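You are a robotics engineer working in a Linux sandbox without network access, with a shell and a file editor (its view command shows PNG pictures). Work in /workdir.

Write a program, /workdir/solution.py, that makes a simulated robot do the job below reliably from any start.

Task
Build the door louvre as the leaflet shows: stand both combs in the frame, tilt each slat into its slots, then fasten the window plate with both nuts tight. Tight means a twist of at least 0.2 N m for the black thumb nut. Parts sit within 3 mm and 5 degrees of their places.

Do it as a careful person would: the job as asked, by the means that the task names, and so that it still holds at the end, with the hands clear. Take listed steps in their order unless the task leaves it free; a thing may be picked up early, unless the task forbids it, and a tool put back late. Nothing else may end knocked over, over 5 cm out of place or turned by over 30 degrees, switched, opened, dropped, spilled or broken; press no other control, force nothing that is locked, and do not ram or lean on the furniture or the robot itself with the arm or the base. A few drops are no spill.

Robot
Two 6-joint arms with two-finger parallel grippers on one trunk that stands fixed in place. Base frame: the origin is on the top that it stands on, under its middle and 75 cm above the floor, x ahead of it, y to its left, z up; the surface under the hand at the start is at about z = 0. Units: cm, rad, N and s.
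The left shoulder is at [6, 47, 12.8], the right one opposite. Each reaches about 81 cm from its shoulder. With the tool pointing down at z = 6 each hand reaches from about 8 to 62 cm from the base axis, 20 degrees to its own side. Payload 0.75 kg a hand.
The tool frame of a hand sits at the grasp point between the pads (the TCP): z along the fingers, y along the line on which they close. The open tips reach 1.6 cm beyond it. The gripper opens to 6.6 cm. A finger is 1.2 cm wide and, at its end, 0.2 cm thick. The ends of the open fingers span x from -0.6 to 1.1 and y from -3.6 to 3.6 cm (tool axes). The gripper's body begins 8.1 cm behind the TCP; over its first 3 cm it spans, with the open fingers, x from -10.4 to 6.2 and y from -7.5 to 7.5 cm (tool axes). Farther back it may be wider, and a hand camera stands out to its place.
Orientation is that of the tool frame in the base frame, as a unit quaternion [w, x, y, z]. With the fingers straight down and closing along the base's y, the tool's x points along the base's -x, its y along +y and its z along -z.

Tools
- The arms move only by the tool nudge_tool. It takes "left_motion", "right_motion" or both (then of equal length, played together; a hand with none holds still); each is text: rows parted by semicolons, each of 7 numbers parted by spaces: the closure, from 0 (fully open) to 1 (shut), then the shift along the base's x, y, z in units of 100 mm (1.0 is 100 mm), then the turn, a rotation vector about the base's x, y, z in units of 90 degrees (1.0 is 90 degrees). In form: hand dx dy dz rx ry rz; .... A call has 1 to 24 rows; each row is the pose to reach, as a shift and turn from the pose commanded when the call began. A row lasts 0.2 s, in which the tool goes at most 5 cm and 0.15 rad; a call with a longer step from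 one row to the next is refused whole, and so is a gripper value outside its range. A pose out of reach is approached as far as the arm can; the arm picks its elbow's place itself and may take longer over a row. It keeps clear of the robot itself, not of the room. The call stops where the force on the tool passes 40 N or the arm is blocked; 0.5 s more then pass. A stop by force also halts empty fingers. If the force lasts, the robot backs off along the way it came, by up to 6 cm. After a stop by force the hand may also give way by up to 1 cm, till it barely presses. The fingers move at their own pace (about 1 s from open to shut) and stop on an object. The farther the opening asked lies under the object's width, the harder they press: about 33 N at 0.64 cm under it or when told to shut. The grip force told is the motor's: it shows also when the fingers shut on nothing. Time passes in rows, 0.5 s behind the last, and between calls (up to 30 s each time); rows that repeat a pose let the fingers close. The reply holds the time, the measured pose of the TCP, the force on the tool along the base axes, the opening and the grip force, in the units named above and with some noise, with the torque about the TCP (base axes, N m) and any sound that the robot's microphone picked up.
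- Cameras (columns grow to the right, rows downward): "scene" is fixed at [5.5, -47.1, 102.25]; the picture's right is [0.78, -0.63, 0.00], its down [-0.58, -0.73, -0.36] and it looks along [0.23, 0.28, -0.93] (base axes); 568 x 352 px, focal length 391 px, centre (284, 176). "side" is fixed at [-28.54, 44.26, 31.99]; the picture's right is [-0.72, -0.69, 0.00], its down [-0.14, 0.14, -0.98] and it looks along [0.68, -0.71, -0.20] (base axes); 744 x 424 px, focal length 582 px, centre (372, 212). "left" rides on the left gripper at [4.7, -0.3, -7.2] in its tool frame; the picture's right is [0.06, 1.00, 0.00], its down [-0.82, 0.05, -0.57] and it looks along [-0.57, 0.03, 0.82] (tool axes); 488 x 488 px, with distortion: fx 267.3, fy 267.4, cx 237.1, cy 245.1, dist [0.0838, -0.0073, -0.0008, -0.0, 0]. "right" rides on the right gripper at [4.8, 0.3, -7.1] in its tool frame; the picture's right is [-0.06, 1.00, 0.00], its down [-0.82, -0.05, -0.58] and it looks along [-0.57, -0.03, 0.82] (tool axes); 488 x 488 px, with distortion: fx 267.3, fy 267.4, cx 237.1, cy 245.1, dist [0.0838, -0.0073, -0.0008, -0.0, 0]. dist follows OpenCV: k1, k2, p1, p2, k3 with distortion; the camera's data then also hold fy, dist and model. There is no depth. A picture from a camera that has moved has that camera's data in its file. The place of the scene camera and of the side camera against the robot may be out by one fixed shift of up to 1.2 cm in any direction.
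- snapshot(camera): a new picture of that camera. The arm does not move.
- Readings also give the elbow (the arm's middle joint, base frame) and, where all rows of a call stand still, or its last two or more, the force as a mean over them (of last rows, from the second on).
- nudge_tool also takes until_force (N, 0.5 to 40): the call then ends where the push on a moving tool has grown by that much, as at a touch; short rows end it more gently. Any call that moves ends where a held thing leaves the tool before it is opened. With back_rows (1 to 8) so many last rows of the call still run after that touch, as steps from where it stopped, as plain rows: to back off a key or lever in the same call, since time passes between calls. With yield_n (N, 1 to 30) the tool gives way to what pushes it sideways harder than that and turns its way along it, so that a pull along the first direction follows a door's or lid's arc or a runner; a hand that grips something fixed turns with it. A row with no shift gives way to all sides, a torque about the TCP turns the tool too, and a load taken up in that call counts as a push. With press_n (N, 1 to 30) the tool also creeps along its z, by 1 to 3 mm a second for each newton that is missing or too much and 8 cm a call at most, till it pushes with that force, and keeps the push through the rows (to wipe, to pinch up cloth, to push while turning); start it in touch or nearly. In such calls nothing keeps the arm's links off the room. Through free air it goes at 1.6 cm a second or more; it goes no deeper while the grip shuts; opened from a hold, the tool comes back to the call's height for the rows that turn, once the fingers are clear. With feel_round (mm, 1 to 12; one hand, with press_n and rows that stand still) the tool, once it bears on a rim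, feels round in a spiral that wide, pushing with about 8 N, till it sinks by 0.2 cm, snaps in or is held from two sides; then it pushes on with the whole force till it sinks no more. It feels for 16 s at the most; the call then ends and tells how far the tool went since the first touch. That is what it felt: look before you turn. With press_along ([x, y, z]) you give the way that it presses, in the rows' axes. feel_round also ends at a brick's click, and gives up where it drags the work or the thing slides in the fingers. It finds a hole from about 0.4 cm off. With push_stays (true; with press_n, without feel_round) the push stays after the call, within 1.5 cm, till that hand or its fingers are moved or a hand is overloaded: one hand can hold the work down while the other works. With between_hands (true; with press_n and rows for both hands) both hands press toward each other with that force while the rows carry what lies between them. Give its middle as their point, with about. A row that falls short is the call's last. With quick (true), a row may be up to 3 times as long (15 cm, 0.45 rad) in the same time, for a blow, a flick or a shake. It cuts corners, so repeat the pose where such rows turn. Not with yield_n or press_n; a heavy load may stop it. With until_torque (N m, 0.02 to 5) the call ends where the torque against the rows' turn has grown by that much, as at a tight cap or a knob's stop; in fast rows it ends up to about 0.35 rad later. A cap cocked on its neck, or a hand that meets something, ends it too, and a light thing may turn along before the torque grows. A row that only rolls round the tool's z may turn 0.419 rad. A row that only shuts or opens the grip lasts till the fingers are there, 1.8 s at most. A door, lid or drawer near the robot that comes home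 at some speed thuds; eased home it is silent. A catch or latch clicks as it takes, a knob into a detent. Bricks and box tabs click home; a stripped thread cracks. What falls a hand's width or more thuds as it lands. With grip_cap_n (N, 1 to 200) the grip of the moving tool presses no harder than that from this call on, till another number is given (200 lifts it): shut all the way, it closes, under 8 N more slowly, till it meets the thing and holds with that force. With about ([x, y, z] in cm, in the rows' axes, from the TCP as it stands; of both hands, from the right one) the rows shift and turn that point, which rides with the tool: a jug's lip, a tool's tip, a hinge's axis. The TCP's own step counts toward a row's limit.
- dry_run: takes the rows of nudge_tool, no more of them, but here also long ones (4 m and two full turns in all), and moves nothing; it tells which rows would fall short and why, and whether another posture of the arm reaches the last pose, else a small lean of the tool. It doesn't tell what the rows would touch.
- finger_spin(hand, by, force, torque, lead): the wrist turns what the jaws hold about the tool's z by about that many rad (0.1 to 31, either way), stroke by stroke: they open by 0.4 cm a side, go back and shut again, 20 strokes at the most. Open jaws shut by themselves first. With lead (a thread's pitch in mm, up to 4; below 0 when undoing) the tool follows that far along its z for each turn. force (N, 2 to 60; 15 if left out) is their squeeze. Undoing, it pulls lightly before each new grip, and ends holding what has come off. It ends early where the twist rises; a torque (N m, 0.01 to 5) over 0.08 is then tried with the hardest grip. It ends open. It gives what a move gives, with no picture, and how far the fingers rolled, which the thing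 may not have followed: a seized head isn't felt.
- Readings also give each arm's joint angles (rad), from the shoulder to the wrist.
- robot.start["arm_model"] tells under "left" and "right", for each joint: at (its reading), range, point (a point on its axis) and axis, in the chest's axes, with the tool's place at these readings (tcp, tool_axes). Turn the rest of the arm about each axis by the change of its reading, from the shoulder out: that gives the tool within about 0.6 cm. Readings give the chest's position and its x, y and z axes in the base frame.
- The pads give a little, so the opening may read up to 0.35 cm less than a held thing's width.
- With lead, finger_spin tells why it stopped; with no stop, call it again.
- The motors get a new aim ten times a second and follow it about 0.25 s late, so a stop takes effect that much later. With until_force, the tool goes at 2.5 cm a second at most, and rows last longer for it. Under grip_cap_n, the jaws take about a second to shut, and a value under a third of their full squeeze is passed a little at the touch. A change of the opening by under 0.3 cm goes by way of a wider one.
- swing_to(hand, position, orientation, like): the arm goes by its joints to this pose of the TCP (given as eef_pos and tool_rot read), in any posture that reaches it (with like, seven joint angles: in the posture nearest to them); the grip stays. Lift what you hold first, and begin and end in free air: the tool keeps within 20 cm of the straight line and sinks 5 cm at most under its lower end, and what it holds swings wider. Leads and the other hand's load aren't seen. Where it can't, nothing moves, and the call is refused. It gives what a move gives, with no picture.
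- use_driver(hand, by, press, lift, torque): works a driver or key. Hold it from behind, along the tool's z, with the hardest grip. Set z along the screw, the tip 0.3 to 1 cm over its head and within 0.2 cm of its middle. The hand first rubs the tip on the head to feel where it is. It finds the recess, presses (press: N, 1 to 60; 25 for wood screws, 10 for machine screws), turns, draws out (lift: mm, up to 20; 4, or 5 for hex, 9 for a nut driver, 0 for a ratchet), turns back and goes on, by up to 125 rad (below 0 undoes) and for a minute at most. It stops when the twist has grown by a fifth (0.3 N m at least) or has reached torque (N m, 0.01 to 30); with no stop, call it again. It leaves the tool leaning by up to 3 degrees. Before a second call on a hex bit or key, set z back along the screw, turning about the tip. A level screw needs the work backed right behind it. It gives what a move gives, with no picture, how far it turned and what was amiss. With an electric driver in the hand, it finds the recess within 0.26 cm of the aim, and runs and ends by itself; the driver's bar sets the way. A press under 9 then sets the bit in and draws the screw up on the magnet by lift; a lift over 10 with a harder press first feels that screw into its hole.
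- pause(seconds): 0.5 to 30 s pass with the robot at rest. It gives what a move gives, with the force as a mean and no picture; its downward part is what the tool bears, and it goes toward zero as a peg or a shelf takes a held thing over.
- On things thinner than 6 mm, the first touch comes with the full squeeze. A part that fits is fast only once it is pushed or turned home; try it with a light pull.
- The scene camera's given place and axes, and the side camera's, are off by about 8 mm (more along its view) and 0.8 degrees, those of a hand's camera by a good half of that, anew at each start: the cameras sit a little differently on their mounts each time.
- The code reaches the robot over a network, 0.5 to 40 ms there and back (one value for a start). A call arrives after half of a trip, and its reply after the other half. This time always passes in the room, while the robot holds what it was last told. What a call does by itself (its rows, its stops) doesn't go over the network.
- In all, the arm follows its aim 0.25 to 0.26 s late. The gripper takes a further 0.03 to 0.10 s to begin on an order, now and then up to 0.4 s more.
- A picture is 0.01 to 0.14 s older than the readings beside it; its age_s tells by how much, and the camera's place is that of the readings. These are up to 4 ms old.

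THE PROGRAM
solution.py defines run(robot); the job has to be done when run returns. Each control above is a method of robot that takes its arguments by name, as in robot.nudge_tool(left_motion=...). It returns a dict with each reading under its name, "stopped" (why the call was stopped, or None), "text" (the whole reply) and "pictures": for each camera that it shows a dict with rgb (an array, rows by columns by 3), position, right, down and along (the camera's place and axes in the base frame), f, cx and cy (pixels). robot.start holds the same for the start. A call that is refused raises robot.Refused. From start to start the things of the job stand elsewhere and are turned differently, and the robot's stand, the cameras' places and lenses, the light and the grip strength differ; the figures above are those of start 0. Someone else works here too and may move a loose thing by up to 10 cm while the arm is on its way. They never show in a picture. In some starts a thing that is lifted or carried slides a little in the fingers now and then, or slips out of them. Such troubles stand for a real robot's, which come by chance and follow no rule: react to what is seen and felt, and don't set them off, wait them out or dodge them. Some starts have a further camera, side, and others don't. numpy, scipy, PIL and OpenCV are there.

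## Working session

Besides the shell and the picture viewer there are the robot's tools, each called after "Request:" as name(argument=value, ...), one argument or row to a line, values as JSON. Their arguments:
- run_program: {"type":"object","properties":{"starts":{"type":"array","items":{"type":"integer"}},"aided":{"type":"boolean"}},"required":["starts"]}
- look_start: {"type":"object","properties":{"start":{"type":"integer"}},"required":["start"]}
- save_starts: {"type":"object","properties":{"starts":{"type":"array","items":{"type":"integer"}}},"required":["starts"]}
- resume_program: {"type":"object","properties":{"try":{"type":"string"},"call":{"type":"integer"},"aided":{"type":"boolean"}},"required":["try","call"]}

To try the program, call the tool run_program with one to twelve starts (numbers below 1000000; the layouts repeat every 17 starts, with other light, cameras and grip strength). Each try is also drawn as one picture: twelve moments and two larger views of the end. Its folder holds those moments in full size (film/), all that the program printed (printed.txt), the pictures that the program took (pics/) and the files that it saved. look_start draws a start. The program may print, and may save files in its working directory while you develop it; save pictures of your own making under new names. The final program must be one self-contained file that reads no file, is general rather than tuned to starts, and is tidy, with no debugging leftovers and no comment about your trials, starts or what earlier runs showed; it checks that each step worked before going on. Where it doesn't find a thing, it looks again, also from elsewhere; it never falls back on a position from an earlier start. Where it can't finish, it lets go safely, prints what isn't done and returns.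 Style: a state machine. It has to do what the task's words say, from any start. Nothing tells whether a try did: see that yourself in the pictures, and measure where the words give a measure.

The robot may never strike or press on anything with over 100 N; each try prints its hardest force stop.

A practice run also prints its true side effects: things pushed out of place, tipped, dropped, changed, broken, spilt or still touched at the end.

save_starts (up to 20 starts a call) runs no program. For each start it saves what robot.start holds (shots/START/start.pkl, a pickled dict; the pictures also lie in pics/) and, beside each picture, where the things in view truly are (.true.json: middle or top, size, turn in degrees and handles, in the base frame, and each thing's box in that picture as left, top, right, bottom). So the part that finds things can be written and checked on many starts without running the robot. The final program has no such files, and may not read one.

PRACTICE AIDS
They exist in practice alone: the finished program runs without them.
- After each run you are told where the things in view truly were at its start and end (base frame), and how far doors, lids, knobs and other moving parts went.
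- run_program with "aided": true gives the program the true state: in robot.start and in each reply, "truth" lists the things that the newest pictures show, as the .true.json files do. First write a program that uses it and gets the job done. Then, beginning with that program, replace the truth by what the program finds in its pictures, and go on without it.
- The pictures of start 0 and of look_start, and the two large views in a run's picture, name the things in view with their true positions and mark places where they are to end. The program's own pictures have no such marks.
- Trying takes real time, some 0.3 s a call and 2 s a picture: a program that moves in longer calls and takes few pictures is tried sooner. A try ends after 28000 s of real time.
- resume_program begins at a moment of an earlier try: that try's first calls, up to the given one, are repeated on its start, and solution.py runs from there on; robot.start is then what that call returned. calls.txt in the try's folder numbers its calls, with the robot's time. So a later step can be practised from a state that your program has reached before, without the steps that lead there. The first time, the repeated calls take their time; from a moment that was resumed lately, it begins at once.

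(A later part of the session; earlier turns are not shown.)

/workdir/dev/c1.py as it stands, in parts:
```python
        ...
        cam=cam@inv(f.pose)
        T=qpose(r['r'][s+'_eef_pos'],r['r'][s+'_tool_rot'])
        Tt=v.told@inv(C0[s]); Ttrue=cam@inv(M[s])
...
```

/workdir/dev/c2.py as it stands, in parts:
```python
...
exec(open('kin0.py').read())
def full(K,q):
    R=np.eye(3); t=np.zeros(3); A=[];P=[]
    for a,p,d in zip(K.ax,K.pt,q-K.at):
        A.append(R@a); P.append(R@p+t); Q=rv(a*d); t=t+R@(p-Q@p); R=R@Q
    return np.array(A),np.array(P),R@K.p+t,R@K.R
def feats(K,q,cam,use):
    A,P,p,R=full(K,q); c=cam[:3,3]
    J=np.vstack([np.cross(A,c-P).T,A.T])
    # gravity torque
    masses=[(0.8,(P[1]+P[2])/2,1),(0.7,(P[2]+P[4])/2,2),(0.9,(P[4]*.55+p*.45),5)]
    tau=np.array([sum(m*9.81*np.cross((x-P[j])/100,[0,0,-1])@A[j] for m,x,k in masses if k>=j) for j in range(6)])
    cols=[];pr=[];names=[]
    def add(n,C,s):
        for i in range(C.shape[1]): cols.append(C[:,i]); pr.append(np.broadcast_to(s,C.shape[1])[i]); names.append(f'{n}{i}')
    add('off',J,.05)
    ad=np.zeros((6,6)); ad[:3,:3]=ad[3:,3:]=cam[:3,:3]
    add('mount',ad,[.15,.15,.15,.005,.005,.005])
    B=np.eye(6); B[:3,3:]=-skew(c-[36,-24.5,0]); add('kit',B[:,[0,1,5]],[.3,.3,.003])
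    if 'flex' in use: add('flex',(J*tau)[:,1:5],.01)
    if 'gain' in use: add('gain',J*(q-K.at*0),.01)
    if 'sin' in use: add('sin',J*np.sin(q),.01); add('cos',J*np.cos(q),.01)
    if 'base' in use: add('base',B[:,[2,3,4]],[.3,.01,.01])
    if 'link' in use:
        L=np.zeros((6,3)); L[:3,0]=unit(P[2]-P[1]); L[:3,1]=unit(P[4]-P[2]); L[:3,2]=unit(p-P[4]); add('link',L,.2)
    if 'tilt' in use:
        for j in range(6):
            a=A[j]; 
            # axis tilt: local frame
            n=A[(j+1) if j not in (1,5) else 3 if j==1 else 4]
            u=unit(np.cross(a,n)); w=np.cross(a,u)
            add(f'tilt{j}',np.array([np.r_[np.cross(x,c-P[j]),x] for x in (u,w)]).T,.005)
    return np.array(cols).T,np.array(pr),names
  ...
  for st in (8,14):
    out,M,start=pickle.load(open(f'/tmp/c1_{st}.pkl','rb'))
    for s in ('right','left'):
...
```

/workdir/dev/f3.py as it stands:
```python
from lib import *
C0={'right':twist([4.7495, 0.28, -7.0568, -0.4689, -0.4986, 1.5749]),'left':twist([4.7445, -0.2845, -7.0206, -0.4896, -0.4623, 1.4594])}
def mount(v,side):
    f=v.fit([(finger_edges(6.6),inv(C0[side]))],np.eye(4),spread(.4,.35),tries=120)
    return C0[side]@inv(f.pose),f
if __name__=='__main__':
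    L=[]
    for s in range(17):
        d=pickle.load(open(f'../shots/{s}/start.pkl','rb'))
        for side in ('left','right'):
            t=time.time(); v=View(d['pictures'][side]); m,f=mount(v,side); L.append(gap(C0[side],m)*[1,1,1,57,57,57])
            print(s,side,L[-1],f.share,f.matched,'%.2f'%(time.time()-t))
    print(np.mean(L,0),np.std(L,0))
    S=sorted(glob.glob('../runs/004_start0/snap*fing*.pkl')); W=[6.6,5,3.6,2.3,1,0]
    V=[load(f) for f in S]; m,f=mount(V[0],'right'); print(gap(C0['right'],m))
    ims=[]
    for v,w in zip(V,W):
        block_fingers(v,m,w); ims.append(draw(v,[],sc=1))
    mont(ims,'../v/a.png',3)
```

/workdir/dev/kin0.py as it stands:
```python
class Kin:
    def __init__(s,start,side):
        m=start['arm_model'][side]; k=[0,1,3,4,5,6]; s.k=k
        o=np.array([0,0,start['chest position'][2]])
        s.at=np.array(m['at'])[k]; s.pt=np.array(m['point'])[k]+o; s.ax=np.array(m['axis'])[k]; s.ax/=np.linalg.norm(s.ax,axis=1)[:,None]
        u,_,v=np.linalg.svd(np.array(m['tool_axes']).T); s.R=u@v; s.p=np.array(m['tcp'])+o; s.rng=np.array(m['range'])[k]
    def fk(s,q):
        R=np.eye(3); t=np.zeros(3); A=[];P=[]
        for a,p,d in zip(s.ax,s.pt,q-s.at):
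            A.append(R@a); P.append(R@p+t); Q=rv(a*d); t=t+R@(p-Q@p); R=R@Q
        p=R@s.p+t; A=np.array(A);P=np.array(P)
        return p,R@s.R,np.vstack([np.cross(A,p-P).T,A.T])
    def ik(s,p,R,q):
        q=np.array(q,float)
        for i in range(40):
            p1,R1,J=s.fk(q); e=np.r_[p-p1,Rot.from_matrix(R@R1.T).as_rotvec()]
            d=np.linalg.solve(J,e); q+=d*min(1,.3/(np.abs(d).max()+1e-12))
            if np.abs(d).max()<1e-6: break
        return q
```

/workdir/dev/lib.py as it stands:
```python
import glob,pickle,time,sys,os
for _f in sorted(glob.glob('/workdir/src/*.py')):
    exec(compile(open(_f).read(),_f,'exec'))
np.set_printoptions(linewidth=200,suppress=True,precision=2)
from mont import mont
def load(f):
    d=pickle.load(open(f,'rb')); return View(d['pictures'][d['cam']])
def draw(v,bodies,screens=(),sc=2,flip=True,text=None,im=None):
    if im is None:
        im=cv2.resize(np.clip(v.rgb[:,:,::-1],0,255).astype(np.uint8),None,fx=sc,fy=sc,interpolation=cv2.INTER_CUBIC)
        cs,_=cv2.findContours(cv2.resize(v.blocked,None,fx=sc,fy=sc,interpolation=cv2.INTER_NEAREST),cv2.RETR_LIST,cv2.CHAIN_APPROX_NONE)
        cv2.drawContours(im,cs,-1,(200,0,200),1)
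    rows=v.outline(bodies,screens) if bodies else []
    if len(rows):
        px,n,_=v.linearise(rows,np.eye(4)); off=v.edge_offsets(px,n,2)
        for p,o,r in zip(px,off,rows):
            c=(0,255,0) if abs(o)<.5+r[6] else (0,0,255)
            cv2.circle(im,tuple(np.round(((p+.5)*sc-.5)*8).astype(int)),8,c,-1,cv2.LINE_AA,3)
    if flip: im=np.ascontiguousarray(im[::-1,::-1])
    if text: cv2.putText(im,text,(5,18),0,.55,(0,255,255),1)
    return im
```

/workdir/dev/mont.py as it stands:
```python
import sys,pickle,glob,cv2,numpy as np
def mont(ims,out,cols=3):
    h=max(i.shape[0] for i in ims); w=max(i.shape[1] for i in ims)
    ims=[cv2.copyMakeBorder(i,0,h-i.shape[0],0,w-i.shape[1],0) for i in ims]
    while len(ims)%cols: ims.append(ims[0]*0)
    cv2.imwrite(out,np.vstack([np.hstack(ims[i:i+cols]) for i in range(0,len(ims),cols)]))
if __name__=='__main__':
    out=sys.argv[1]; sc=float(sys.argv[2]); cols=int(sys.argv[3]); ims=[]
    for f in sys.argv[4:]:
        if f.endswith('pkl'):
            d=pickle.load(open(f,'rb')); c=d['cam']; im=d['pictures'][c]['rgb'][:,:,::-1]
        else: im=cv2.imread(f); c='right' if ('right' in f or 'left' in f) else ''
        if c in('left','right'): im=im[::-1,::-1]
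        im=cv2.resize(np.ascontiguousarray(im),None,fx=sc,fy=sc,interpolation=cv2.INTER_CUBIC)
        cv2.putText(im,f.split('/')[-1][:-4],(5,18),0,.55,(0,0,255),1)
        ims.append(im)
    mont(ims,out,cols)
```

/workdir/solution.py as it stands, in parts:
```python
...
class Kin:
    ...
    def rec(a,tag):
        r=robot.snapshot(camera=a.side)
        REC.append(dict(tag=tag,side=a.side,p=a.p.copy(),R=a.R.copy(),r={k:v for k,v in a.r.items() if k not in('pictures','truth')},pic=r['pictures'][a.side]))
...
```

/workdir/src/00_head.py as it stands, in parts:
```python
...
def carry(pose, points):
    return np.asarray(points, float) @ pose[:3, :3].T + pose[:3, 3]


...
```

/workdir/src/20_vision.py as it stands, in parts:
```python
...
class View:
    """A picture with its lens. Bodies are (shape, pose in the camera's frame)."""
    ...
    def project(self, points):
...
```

```bash
cd /workdir/dev; cat > c3.py <<'EOF'
from lib import *
from f3 import C0
Rot=Rotation
def rv(v): return Rot.from_rotvec(v).as_matrix()
exec(open('kin0.py').read())
src=open('c2.py').read(); exec(src[src.index('def full'):src.index('def feats')])
np.set_printoptions(precision=1)
for st in (8,14):
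    out,M,start=pickle.load(open(f'/tmp/c1_{st}.pkl','rb'))
    for s in ('right','left'):
        K=Kin(start,s); print(st,s,start[s+'_eef_pos'],start[s+'_tool_rot'])
        for o in [o for o in out if o['side']==s]:
            T=o['T']; q=K.ik(T[:3,3],T[:3,:3],o['q'][K.k]); qc=K.ik(*o['cmd'],q)
            T2=o['told']@inv(C0[s]); q2=K.ik(T2[:3,3],T2[:3,:3],q)
            A,P,p,R=full(K,q); J=K.fk(q)[2]
            tq=J.T@np.r_[np.array(o['F'])/100,o['tq']]
            masses=[(0.8,(P[1]+P[2])/2,1),(0.7,(P[2]+P[4])/2,2),(0.9,(P[4]*.55+p*.45),5)]
            tau=np.array([sum(m*9.81*np.cross((x-P[j])/100,[0,0,-1])@A[j] for m,x,k in masses if k>=j) for j in range(6)])
            print(o['tag'][:3],'e',(qc-q)*1e3,'tq*10',tq*10,'g',tau[1:5],'q-r',(q-o['q'][K.k])*1e3)
EOF
python3 c3.py | head -80
```

```text
8 right [35.74, -28.95, 23.65] [-0.006, -0.002, 1.0, -0.005]
pos e [ 5.8 16.7 -8.4 -0.4  1.7  9.9] tq*10 [-2.1 -6.4 -6.9 -1.8 -1.4 -0.4] g [ 5.5  3.5 -0.   0. ] q-r [-0.1 -0.3  2.6  0.8  0.1 -0.2]
pos e [ -3.7  10.4  -4.6   7.1   2.4 -12.6] tq*10 [ 3.1 -3.2  0.5  0.7  2.7  0. ] g [ 5.8  3.5 -0.4  0. ] q-r [-0.8  1.4 -1.5  1.1  3.  -0.4]
pos e [  4.2  14.  -22.1  -6.5  13.    9.8] tq*10 [-1.5  2.2  8.5  1.9  5.  -0.4] g [ 6.7  3.1  0.4 -0.3] q-r [-0.3 -0.7  1.1  1.  -1.9 -0.3]
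pos e [-14.6 -24.2  12.6  23.2 -18.3  -5.3] tq*10 [  2.8  -1.8 -12.1   0.9  -8.   -0.3] g [ 6.3  3.6  0.  -0. ] q-r [ 2.  -1.7  2.9 -1.5 -0.9  1.6]
pos e [ -7.   -2.1   0.9  -1.6  -6.6 -11.2] tq*10 [ 1.8 -1.7 -8.8  1.2 -4.3  0.2] g [ 3.9  3.3 -0.  -0. ] q-r [-0.1  0.7  0.3 -0.1 -1.6 -0.8]
pos e [ -2.2  11.6  -6.  -14.5 -18.2   0.8] tq*10 [ 1.3  3.6 11.5  1.3  5.6  0.6] g [ 4.2  3.2 -0.  -0. ] q-r [-0.5 -0.5  0.6  2.2  0.  -0.2]
pos e [  1.6  15.8 -14.2   0.9  -2.9   3.5] tq*10 [ 1.  -0.   6.3  0.8  3.8 -0.4] g [2.9 3.5 0.1 0.1] q-r [-1.6  1.2  0.6 -0.1 -0.5 -1.1]
pos e [  1.9   8.8 -20.8  12.4   4.   -9. ] tq*10 [ 0.4 -0.2  8.5 -0.6  6.1  0.1] g [ 6.4  3.6 -0.1  0.2] q-r [ 0.  -0.2 -0.2  1.7 -2.3 -2.6]
pos e [ -6.6  12.5 -36.2   3.4  16.6  -8.1] tq*10 [-0.5  3.6 11.   0.9  7.9  0.2] g [7.9 3.7 0.1 0.1] q-r [ 0.4  1.5 -1.7  0.4  3.2  0.4]
pos e [  4.  -24.3   9.9 -19.3 -15.5   2.1] tq*10 [ 2.5  0.8 -7.8  1.2 -6.4  0.2] g [ 6.5  3.6 -0.  -0. ] q-r [-0.9 -0.2  2.5 -0.5 -1.2  0.6]
pos e [ 12.8  -5.    2.6 -17.5  -7.2  23.2] tq*10 [ 0.2 -0.4 -6.2 -0.3 -3.4 -0.4] g [ 4.   3.3 -0.  -0. ] q-r [ 1.3 -1.4  0.6  0.3 -1.1 -0.1]
pos e [ -0.4  13.2 -17.    9.9  -1.1   2.9] tq*10 [-1.7  1.   7.9 -0.9  4.6 -0.4] g [ 4.8  3.2  0.  -0. ] q-r [-0.5 -0.2  2.4 -0.1 -1.1 -1. ]
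pos e [ -5.1  10.  -11.5   8.4   6.   -9.4] tq*10 [-2.4  5.2 11.8 -2.6  5.9  0.8] g [ 6.1  3.5 -0.1 -0.1] q-r [ 0.5 -1.4  1.1  0.8 -1.2 -0.3]
pos e [ -1.8  15.6 -14.4  -3.    5.5  -6.9] tq*10 [-1.3 -5.4 -4.9  0.3 -0.8  0.5] g [ 6.2  3.5 -0.   0. ] q-r [-0.9 -1.5  2.   0.4 -1.7 -1.7]
wig e [  6.6  12.7 -22.7   2.9  10.7   9.7] tq*10 [-4.1  3.7 11.9 -2.4  6.5 -0.4] g [6.2 3.5 0.  0. ] q-r [-0.2 -0.6  0.3  0.5  0.1 -1.3]
wig e [ -7.8 -10.6  -8.7  -1.6   6.  -13.3] tq*10 [ 0.3  3.  -6.2  0.7 -5.7  0.5] g [ 6.3  3.5 -0.  -0. ] q-r [ 0.1 -1.3  0.2  0.  -0.2 -0.3]
wig e [  1.6   9.6 -18.2   6.4   7.    3.6] tq*10 [-4.1 -0.7  7.4 -2.2  5.4 -0.2] g [ 6.2  3.5  0.  -0. ] q-r [-0.3 -0.5  0.7 -3.   0.8 -0.2]
wig e [  1.5 -11.6  -3.7   0.1   8.  -10.5] tq*10 [-0.1  4.7 -7.4  0.5 -7.9  0.6] g [ 6.3  3.5 -0.  -0. ] q-r [-0.1 -0.3 -1.8  0.3  1.7 -0.1]
wig e [ -8.2  10.5 -18.5   7.1   3.6   3.6] tq*10 [ 6.6  1.3  5.8  2.3  3.9 -0.5] g [ 6.2  3.5  0.  -0. ] q-r [-1.4  0.6  1.   0.3  0.2 -1.2]
wig e [  3.9  14.2 -21.1   4.7   6.5   6.5] tq*10 [-1.4  0.8 10.4 -0.8  6.9 -0.2] g [ 6.2  3.5  0.  -0. ] q-r [-0.5 -0.   1.6 -1.3 -0.7 -1. ]
wig e [  1.1   9.2 -16.    7.6   7.8  19. ] tq*10 [-1.   0.5  7.3  0.4  5.4 -0.4] g [ 7.2  3.3  0.3 -0.3] q-r [-0.9  1.  -1.2  0.2 -0.7 -0.4]
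wig e [ -6.5 -17.1  -4.2  -7.6   4.   -4.1] tq*10 [  5.    0.9 -11.1   0.6  -8.9   0.3] g [ 7.3  3.3  0.3 -0.3] q-r [-0.2 -0.7  1.   1.3  0.2  0.7]
wig e [  3.3   7.6 -19.    5.7  13.3  14.6] tq*10 [-0.8 -0.3  7.5  0.4  5.6 -0.5] g [ 7.3  3.3  0.3 -0.3] q-r [-1.1  0.6  0.8  0.1 -0.1  1. ]
wig e [  4.4 -18.5   1.8  -5.8   6.6  -1.1] tq*10 [  3.9   3.4 -10.3   0.7 -10.7   0.3] g [ 7.4  3.3  0.3 -0.3] q-r [-0.1 -1.3  1.   0.6  0.5 -1.3]
wig e [ -5.6   9.8 -19.4   4.7   4.8  12.2] tq*10 [ 2.6  1.2  9.6  3.3  7.6 -0.2] g [ 7.2  3.3  0.3 -0.3] q-r [-1.1  0.4 -0.8 -0.9  1.4 -0.6]
wig e [  0.7  12.  -24.9   3.   14.9  11.2] tq*10 [-3.7  2.8  8.9 -0.1  5.4 -0.4] g [ 7.2  3.3  0.3 -0.3] q-r [-0.4 -1.8  0.7  0.7 -0.7  0.4]
8 left [33.45, 11.18, 23.42] [-0.007, 0.003, 1.0, 0.01]
pos e [  1.   24.7 -30.6   2.9   5.2  -1.9] tq*10 [-5.8  3.6 12.9 -2.5  8.3 -0.5] g [ 6.4  3.5  0.  -0. ] q-r [ 1.2  0.4  0.8 -0.1 -1.5  1.1]
pos e [  0.5  14.9 -25.3  -4.6   6.2  -1.4] tq*10 [-1.3  2.5 11.6  1.1  8.4  0.5] g [7.5 3.7 0.1 0.1] q-r [ 1.   0.5  0.8 -1.7 -3.   1.6]
pos e [  1.4  18.7 -39.7  -8.9  17.4   8.8] tq*10 [-8.9 -2.3  9.1 -1.3  9.5  0.1] g [8.3 3.8 0.3 0.1] q-r [ 0.8  1.3 -1.4  0.2  2.6 -2.9]
pos e [ -0.7  17.6 -31.6   7.1   8.6   2.7] tq*10 [-1.9  7.8 17.1 -1.  12.6 -0.5] g [ 8.4  3.7  0.  -0. ] q-r [ 0.9 -0.5 -1.  -1.3  1.  -0.4]
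pos e [  2.9 -28.8   8.4 -18.2 -31.7   5.2] tq*10 [-2.7  7.7  2.  -1.2 -2.2  0.3] g [ 7.4  4.  -0.2  0.3] q-r [-0.2  0.1 -0.2  1.3  1.7 -1. ]
pos e [  3.7  -1.2 -14.2 -23.6 -25.9  14.1] tq*10 [ 7.7  6.7 16.4 -0.8 12.3  0.3] g [ 8.7  4.1 -0.3  0.3] q-r [ 0.5 -0.4 -0.4  2.3  2.1 -1.9]
pos e [  9.  -17.2  -8.1 -19.6   5.5  22.6] tq*10 [ -0.6  -0.6 -13.6   1.2 -10.5   0. ] g [ 8.1  4.  -0.2  0.3] q-r [ 0.1 -0.1 -1.9 -0.   2.1  1.4]
pos e [  7.2  -1.5 -13.6  -5.5  12.    5.9] tq*10 [-0.8 -0.4 -9.5 -0.4 -7.  -0.2] g [ 6.7  3.4 -0.  -0. ] q-r [-1.5  0.3  0.   1.2  0.  -1.3]
pos e [  1.1  21.2 -34.4   0.3   8.8   7. ] tq*10 [-2.   7.9 17.3 -1.1  9.6 -0.4] g [ 7.1  3.6 -0.  -0. ] q-r [-0.   0.5 -1.2  0.5  2.2  0.1]
wig e [  1.6  23.2 -32.5   5.3  12.3   2.2] tq*10 [ 0.8 -1.5  8.   0.   6.8  0. ] g [7.1 3.6 0.  0. ] q-r [-0.5 -1.5  1.9 -1.6 -1.4 -0.2]
wig e [ -4.4  -9.4  -5.   -1.    0.  -10.1] tq*10 [  2.6  -0.2 -11.4   1.4  -8.6   0.4] g [ 7.2  3.5 -0.  -0. ] q-r [ 0.4  0.1 -1.5  1.8  1.9  1.2]
wig e [  1.7  18.  -30.    7.4  11.6   1.8] tq*10 [ 2.1  2.2  9.7  0.5  6.3 -0.2] g [ 7.1  3.6  0.  -0. ] q-r [-0.7  2.7 -2.5  0.3  3.4  0.2]
wig e [  6.   -5.  -12.2  -5.    9.7  -2.7] tq*10 [  0.6   2.  -10.1   1.2  -9.    0.6] g [ 7.2  3.5 -0.  -0. ] q-r [ 0.1 -1.3  0.7  0.8 -0.7 -1.2]
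wig e [ -4.5  19.9 -30.2   8.5   8.2   1.3] tq*10 [-3.9  4.3 12.  -1.4  7.6 -0.3] g [ 7.1  3.6  0.  -0. ] q-r [ 0.6 -1.2  0.7 -0.7 -2.2  0.7]
wig e [ -1.3  20.7 -31.6   9.2  11.5   2.4] tq*10 [ 4.4  0.5 10.6  1.7  7.9 -0.2] g [7.1 3.6 0.  0. ] q-r [ 0.3 -0.   1.1 -1.4 -0.5 -0.4]
14 right [27.32, -22.53, 33.15] [-0.006, -0.003, 1.0, -0.007]
pos e [-5.2 14.2 -3.9 -1.5 -1.9 -4.8] tq*10 [ 1.9 -7.3 -8.3  0.8 -2.   0.1] g [ 5.5  3.5 -0.   0. ] q-r [-0.2  0.5 -1.3 -1.  -0.3  0.6]
pos e [ -1.8  16.7 -13.4   1.4   4.1  -8.5] tq*10 [-2.6 -4.  -4.3  0.6 -0.9  0.4] g [ 5.8  3.5 -0.4  0. ] q-r [-0.7  0.3  0.1 -0.2  1.2 -0.4]
pos e [  5.1  17.2 -27.9 -10.2  14.2  10.2] tq*10 [-5.4 -2.1  8.8 -0.   7.5 -0.6] g [ 6.7  3.1  0.4 -0.3] q-r [-1.1  1.4 -1.8 -1.3  1.1 -1.6]
pos e [ -9.  -16.8  -0.3  20.4  -9.3  -7.7] tq*10 [  0.2  -0.4 -13.2  -0.6  -9.4  -0.6] g [ 6.3  3.6  0.  -0. ] q-r [ 1.3 -1.9  2.3 -0.7 -0.9  0.9]
pos e [ 4.7 -2.8  0.5 -8.9 -8.5  1.7] tq*10 [-2.3  0.4 -7.5 -1.2 -4.6  0.5] g [ 3.9  3.3 -0.  -0. ] q-r [0.1 1.5 0.3 0.2 1.3 0.3]
pos e [  7.9  16.6 -17.8 -13.   -9.    6.4] tq*10 [ 2.7  3.5 11.6  1.7  6.2  0.3] g [ 4.2  3.2 -0.  -0. ] q-r [ 0.3 -0.5 -0.8 -1.3 -0.1  1.3]
pos e [  9.1  18.9 -17.9  -6.3  -1.6  10. ] tq*10 [-0.5  2.2  0.6 -0.7 -0.6 -0.4] g [2.9 3.5 0.1 0.1] q-r [-0.1  0.3 -1.1 -1.9  1.2  2.4]
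pos e [ -0.2  13.  -32.2  11.1  10.9  -1.4] tq*10 [-0.6  0.9  6.8 -1.2  4.2 -0.4] g [ 6.4  3.5 -0.1  0.2] q-r [ 2.1  0.8 -1.1 -2.   1.8  2.8]
pos e [ -5.6  19.2 -52.4  -1.3  29.1 -15.5] tq*10 [-6.1  1.8 10.1 -1.4  7.9  0.5] g [7.9 3.7 0.1 0.1] q-r [-0.6  0.1  1.7 -1.8 -2.1  1.9]
pos e [  6.4 -22.3   4.4 -18.8 -14.1   7.3] tq*10 [ -1.7  -0.9 -10.1  -0.6  -7.2   0.4] g [ 6.5  3.6 -0.  -0. ] q-r [ 0.7 -1.1  0.6  1.1 -0.5 -1.5]
pos e [ 11.3  -2.6   1.  -16.1 -10.5  21. ] tq*10 [-0.6  2.4 -5.4 -0.  -4.8 -0.1] g [ 4.   3.3 -0.  -0. ] q-r [ 0.8  2.3 -0.  -1.1 -0.8  2.2]
pos e [ -0.4  17.7 -24.4   2.7   1.2  -1.7] tq*10 [-2.1  0.8  9.3 -1.4  5.7 -0.6] g [ 4.8  3.2  0.  -0. ] q-r [-0.5  0.4  0.4  0.1 -0.5 -0.4]
pos e [ -3.6  11.4 -22.5   4.2  11.5  -9. ] tq*10 [3.  1.6 8.4 0.2 5.1 0.1] g [ 6.1  3.5 -0.1 -0.1] q-r [-0.9 -0.6 -0.4 -0.9  0.4 -0.6]
pos e [  0.2  15.1 -11.  -12.4   3.4  -0.1] tq*10 [-2.3 -4.6 -3.4 -0.4 -0.1  0.5] g [ 6.2  3.5 -0.   0. ] q-r [-0.9  1.3  0.  -1.2 -0.6  0.6]
wig e [  5.3  15.5 -30.3  -1.1  13.2  11.7] tq*10 [ 3.  -0.8 10.   0.5  7.6 -0.5] g [ 6.2  3.5 -0.  -0. ] q-r [-1.  -1.1  0.4 -0.4 -0.3 -1.2]
wig e [ -0.8 -10.8 -10.6  -9.6   3.5   0.2] tq*10 [ -2.2   1.  -10.3   0.2  -7.6   0.9] g [ 6.3  3.5 -0.  -0. ] q-r [ 0.2  1.1 -0.3  0.  -0.6  0.3]
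wig e [  5.1  13.8 -29.2  -0.5  11.    9.2] tq*10 [-0.8  3.8 12.4 -0.7  6.8 -0.2] g [ 6.2  3.5 -0.  -0. ] q-r [-0.7  0.6 -2.7 -1.1  1.8 -0.8]
wig e [  8.7 -10.1 -10.5 -10.4  12.7  -6. ] tq*10 [ 0.1  3.6 -9.2  0.7 -8.7  0.4] g [ 6.3  3.5 -0.  -0. ] q-r [-0.4  0.4  1.6 -1.2 -1.8  1.5]
wig e [  0.   11.1 -22.3  -4.3  -2.9   9.3] tq*10 [ 0.3  3.3 10.9 -0.6  6.3 -0.4] g [ 6.2  3.5 -0.  -0. ] q-r [-0.7  1.2 -2.7 -0.3  1.7 -0.8]
wig e [  5.3  14.1 -29.1  -0.5  10.5   9.4] tq*10 [ 0.7  7.3 14.5 -0.1  6.4 -0.4] g [ 6.2  3.5 -0.  -0. ] q-r [-0.9  0.2 -0.9  0.9  0.3  1. ]
wig e [  2.5  12.  -26.1   4.2  14.4  14.9] tq*10 [-2.   2.  10.6  0.8  7.  -0.4] g [ 7.2  3.3  0.3 -0.3] q-r [-0.1  0.5 -2.  -0.4  0.  -1.4]
wig e [ -2.1 -13.2  -8.4 -10.7   3.8  -3.9] tq*10 [ 3.2  3.9 -8.3  0.3 -8.8  0.4] g [ 7.3  3.3  0.3 -0.3] q-r [-0.6  0.7 -2.7  0.5  0.6 -1.5]
wig e [  4.1  13.1 -28.2   0.8  11.9  10.5] tq*10 [-1.8  0.7  5.   0.2  3.3  0.1] g [ 7.2  3.3  0.3 -0.3] q-r [ 0.2  2.4 -3.8  0.   2.5 -0.9]
wig e [  5.4 -15.8  -6.7 -10.1  11.6  -0.6] tq*10 [ -0.2   1.5 -11.1  -2.  -10.5   0.4] g [ 7.3  3.3  0.3 -0.3] q-r [ 1.   0.3 -0.3 -0.1 -0.2  0.1]
wig e [ -5.2  12.4 -27.6  -0.2   5.3  15.3] tq*10 [-3.2  0.3  8.   0.1  6.6 -0.3] g [ 7.2  3.3  0.3 -0.3] q-r [-1.5  0.1 -0.4  1.   1.1 -1.7]
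wig e [  2.5  11.5 -27.    3.3  12.1  10.9] tq*10 [-2.1  0.3  8.7  0.4  6.3 -0.6] g [ 7.2  3.3  0.3 -0.3] q-r [-0.1  1.   1.  -1.5  1.3  0.7]
14 left [34.61, 6.76, 23.35] [-0.007, 0.004, 1.0, 0.01]
pos e [  3.3  25.1 -26.8   1.2   0.1   5. ] tq*10 [-1.3  6.5 12.6 -0.7  6.5 -0.4] g [ 6.4  3.5  0.  -0. ] q-r [ 0.9  1.2 -2.4 -0.5  0.8  1.2]
pos e [  1.7  19.1 -28.9  -9.2   7.6   1.1] tq*10 [-6.1  1.6 11.1 -1.2  8.2  0.3] g [7.5 3.7 0.1 0.1] q-r [-0.2 -0.5 -0.1  0.8 -0.2 -0.9]
pos e [  1.7  25.2 -46.   -7.1  18.2   8.5] tq*10 [-5.2  6.7 15.4  0.2 10.5 -0.6] g [8.2 3.8 0.3 0.1] q-r [ 0.5 -1.9  3.1  0.3 -1.9 -0.8]
pos e [  0.2  30.1 -52.6   6.3  27.8   3.6] tq*10 [-3.  -0.7 12.8 -1.6 12.6 -0.4] g [8.4 3.7 0.  0. ] q-r [ 0.1  0.3  0.1 -0.6  0.1 -1.3]
pos e [  5.4 -25.4   8.4 -24.3 -28.6   8.1] tq*10 [-3.5 -0.6 -7.8 -0.5 -6.3  0.1] g [ 7.4  4.  -0.2  0.3] q-r [-0.7 -0.4 -0.2  2.2  0.6 -2. ]
pos e [  3.8   2.7  -9.3 -22.2 -34.9   6.3] tq*10 [ 5.5  4.3 13.7 -0.5 10.9  0.6] g [ 8.7  4.1 -0.3  0.3] q-r [ 0.4  0.5 -1.3 -1.2  2.   0.8]
pos e [  8.2  -9.1 -19.5 -22.1  13.2  22.5] tq*10 [-6.1  3.4 -7.8 -1.2 -7.7 -0.6] g [ 8.   4.  -0.2  0.3] q-r [-0.  -1.1 -0.8  1.3 -0.6 -0.4]
pos e [  6.4   2.3 -11.8  -4.   11.9   8.5] tq*10 [-1.5  1.1 -9.5 -0.8 -7.6 -0.3] g [ 6.7  3.4 -0.   0. ] q-r [ 1.3 -0.4 -0.2 -0.3  0.3  2. ]
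pos e [ -2.   27.  -35.3   1.5  13.7   5.6] tq*10 [-2.6  6.2 13.4 -0.9  7.1  0. ] g [7.  3.6 0.  0. ] q-r [-0.9 -1.2  0.2  1.2 -0.5 -0.6]
```

```bash
cd /workdir/dev; cat > c4.py <<'EOF'
from lib import *
Rot=Rotation
def rv(v): return Rot.from_rotvec(v).as_matrix()
exec(open('kin0.py').read())
src=open('c2.py').read(); exec(src[src.index('def full'):src.index('def feats')])
np.set_printoptions(precision=4)
for st in (0,8,12):
    d=pickle.load(open(f'../shots/{st}/start.pkl','rb'))
    if st==0: print(d['arm_model']['right']); print([k for k in d])
    print(d['chest position'],d['chest axes'])
    for s in ('right','left'):
        K=Kin(d,s); A,P,p,R=full(K,np.zeros(6)); print(s);print(np.c_[A,P]);print(p,R.ravel())
EOF
python3 c4.py
```

```text
{'at': [0.68277, 0.02496, 0.0, 1.42017, -0.00105, 1.71339, 0.67771], 'range': [[-3.05433, 3.05433], [-1.81514, 1.22173], [0.0, 0.0], [0.03491, 3.10669], [-3.05433, 3.05433], [-1.8326, 2.19911], [-3.05433, 3.05433]], 'point': [[6.0, -47.0, -4.8], [6.0, -47.0, 0.0], [6.0, -47.0, 0.0], [11.2, -42.77, 29.85], [26.59, -30.25, 32.36], [34.29, -23.99, 33.61], [34.16, -24.11, 23.14]], 'axis': [[0.0, 0.0, 1.0], [-0.631, 0.7758, 0.0], [0.0, 0.0, 0.0], [-0.631, 0.7758, 0.0], [0.7696, 0.626, 0.1255], [-0.6309, 0.7759, -0.001], [-0.0124, -0.0113, -0.9999]], 'slides': [False, False, False, False, False, False, False], 'tcp': [34.05, -24.22, 13.64], 'tool_axes': [[-0.9999, -0.0041, 0.0116], [-0.0042, 0.9999, -0.0113], [-0.0116, -0.0113, -0.9999]]}
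['stopped', 'text', 'clock', 'left_eef_pos', 'left_tool_rot', 'left_force', 'left_ft_torque', 'left_gripper_width', 'left_grasp_force', 'left_joint angles', 'left_elbow', 'right_eef_pos', 'right_tool_rot', 'right_force', 'right_ft_torque', 'right_gripper_width', 'right_grasp_force', 'right_joint angles', 'right_elbow', 'chest position', 'chest axes', 'pictures', 'arm_model']
[-0.0, 0.0, 12.8] [[1.0, -0.0002, 0.0], [0.0002, 1.0, 0.0], [0.0, 0.0, 1.0]]
right
[[  0.       0.       1.       6.     -47.       8.    ]
 [ -0.0001   1.       0.       6.     -47.      12.8   ]
 [ -0.0001   1.       0.      11.9561 -46.9992  42.808 ]
 [ -0.0002   0.       1.      11.9525 -46.9973  62.8056]
 [ -0.0001   1.       0.      11.9562 -46.9995  72.8076]
 [ -0.0002   0.       1.      11.9555 -47.0002  83.2791]]
[ 11.946  -47.0025  92.7803] [ 1.     -0.0009 -0.001   0.0009  1.      0.      0.001  -0.      1.    ]
left
[[ 0.      0.     -1.      6.     47.      8.    ]
 [-0.      1.      0.      6.     47.     12.8   ]
 [-0.      1.      0.     11.9541 47.003  42.8028]
 [ 0.      0.0001 -1.     11.9535 46.9986 62.803 ]
 [-0.      1.      0.0001 11.9473 46.9994 72.8006]
 [-0.      0.0001 -1.     11.945  46.9998 83.2837]]
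[11.9381 46.9968 92.7765] [ 1.      0.0007 -0.0008 -0.0007  1.     -0.0001  0.0008  0.0001  1.    ]
[-0.0, 0.01, 12.8] [[1.0, -0.0002, 0.0], [0.0002, 1.0, 0.0], [0.0, 0.0, 1.0]]
right
[[  0.       0.       1.       6.     -47.       8.    ]
 [ -0.0001   1.       0.       6.     -47.      12.8   ]
 [ -0.0001   1.      -0.      11.9542 -47.0043  42.8072]
 [ -0.0002   0.       1.      11.9571 -47.0006  62.809 ]
 [ -0.0002   1.       0.0001  11.9536 -46.9987  72.81  ]
 [ -0.0002  -0.0001   1.      11.955  -47.0053  83.2815]]
[ 11.9462 -47.0022  92.7827] [ 1.     -0.001  -0.001   0.001   1.     -0.0001  0.001   0.0001  1.    ]
left
[[ 0.      0.     -1.      6.     47.      8.    ]
 [ 0.      1.      0.      6.     47.     12.8   ]
 [ 0.      1.     -0.     11.95   46.9979 42.8074]
 [-0.     -0.0001 -1.     11.9546 47.0027 62.8093]
 [ 0.      1.     -0.     11.9525 47.0021 72.815 ]
 [ 0.0001 -0.0001 -1.     11.9545 47.0044 83.2881]]
[11.9493 47.0068 92.7908] [ 1.      0.0009 -0.0009 -0.0009  1.      0.0001  0.0009 -0.0001  1.    ]
[-0.02, -0.0, 12.8] [[1.0, 0.0, 0.0], [0.0, 1.0, 0.0], [0.0, 0.0, 1.0]]
right
[[  0.       0.       1.       6.     -47.       8.    ]
 [ -0.0001   1.       0.       6.     -47.      12.8   ]
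 [ -0.0001   1.      -0.      11.9539 -47.0024  42.8053]
 [  0.       0.       1.      11.9602 -47.0006  62.8077]
 [ -0.0001   1.       0.      11.9534 -47.0047  72.8084]
 [  0.0001  -0.0001   1.      11.952  -46.9972  83.2902]]
[ 11.95   -47.0048  92.7919] [ 1.     -0.001  -0.0007  0.001   1.     -0.0001  0.0007  0.0001  1.    ]
left
[[ 0.      0.     -1.      6.     47.      8.    ]
 [-0.0001  1.      0.      6.     47.     12.8   ]
 [-0.0001  1.      0.     11.9541 46.9997 42.8055]
 [ 0.0001  0.     -1.     11.9512 46.9934 62.8028]
 [ 0.      1.      0.     11.9505 46.9943 72.8043]
 [ 0.     -0.0001 -1.     11.952  47.0017 83.2772]]
[11.942  47.006  92.7798] [ 1.      0.0008 -0.0008 -0.0008  1.      0.0001  0.0008 -0.0001  1.    ]
```

```bash
cd /workdir; ls runs/003_start0 runs/004_start0 | head -80; head -8 runs/005_start8/calls.txt | cut -c1-200; ls runs/005_start8/pics | head
```

```text
runs/003_start0:
calls.txt
film
film.png
pics
printed.txt
snap_000_leaf.pkl
snap_001_leaf.pkl
snap_002_leaf.pkl
snap_003_leaf.pkl
snap_004_leaf.pkl
snap_005_leaf.pkl
snap_006_frame.pkl
snap_007_frameL.pkl
snap_008_frameR.pkl
snap_009_wallL.pkl
snap_010_wallR.pkl
snap_011_comb.pkl
snap_012_combL.pkl
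snap_013_combR.pkl
snap_014_plate.pkl
snap_015_plateF.pkl
snap_016_plateN.pkl
snap_017_comb2.pkl
snap_018_scene.pkl
snap_019_side.pkl
solution.py

runs/004_start0:
calls.txt
film
film.png
pics
printed.txt
rec.pkl
snap_000_nut.pkl
snap_001_nut.pkl
snap_002_fing6.60.pkl
snap_003_fing5.00.pkl
snap_004_fing3.60.pkl
snap_005_fing2.30.pkl
snap_006_fing1.00.pkl
snap_007_fing0.00.pkl
snap_008_grip.pkl
snap_009_grip.pkl
snap_010_side.pkl
snap_011_grip.pkl
snap_012_grip.pkl
solution.py
1 0.0 s dry_run
2 0.1 s dry_run
3 1.6 s nudge_tool
4 2.9 s nudge_tool
5 2.9 s snapshot
6 4.7 s nudge_tool
7 4.7 s snapshot
8 7.4 s nudge_tool
000_left.json
000_left.png
000_right.json
000_right.png
000_scene.json
000_scene.png
000_side.json
000_side.png
005_right.json
005_right.png
```

```bash
cd /workdir/dev; cat > c5.py <<'EOF'
from lib import *
from f3 import mount,C0
out,M,start=pickle.load(open('/tmp/c1_8.pkl','rb'))
REC,_=pickle.load(open('../runs/005_start8/rec.pkl','rb'))
def ortho(v,cam,x0,x1,y0,y1,z,res=.03):
    xs=np.arange(x1,x0,-res); ys=np.arange(y1,y0,-res)
    P=np.stack(np.broadcast_arrays(xs[:,None],ys[None,:],z),-1)
    px=v.project(carry(inv(cam),P)).astype(np.float32)
    im=cv2.remap(v.rgb,px[...,0],px[...,1],cv2.INTER_CUBIC)
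    im=np.clip(255*(np.clip(im,0,255)/255)**.7,0,255).astype(np.uint8)[:,:,::-1].copy()
    for x in range(int(x0)+1,int(x1)+1): cv2.putText(im,str(x),(0,int((x1-x)/res)+4),0,.35,(0,0,255),1)
    for y in range(int(y0)+1,int(y1)+1): cv2.putText(im,str(abs(y)),(int((y1-y)/res)-4,10),0,.35,(0,0,255),1)
    return im
ims=[]
for i,box_ in ((7,(22,38,-11,5)),(10,(20,36,-32,-16)),(5,(34,50,-64,-48)),(4,(34,50,-55,-39))):
    ims.append(ortho(View(REC[i]['pic']),out[i]['cam'],*box_,2.7))
cv2.imwrite('../v/a.png',np.vstack([np.hstack(ims[:2]),np.hstack(ims[2:])]))
EOF
python3 c5.py
```

```text
(no output)
```

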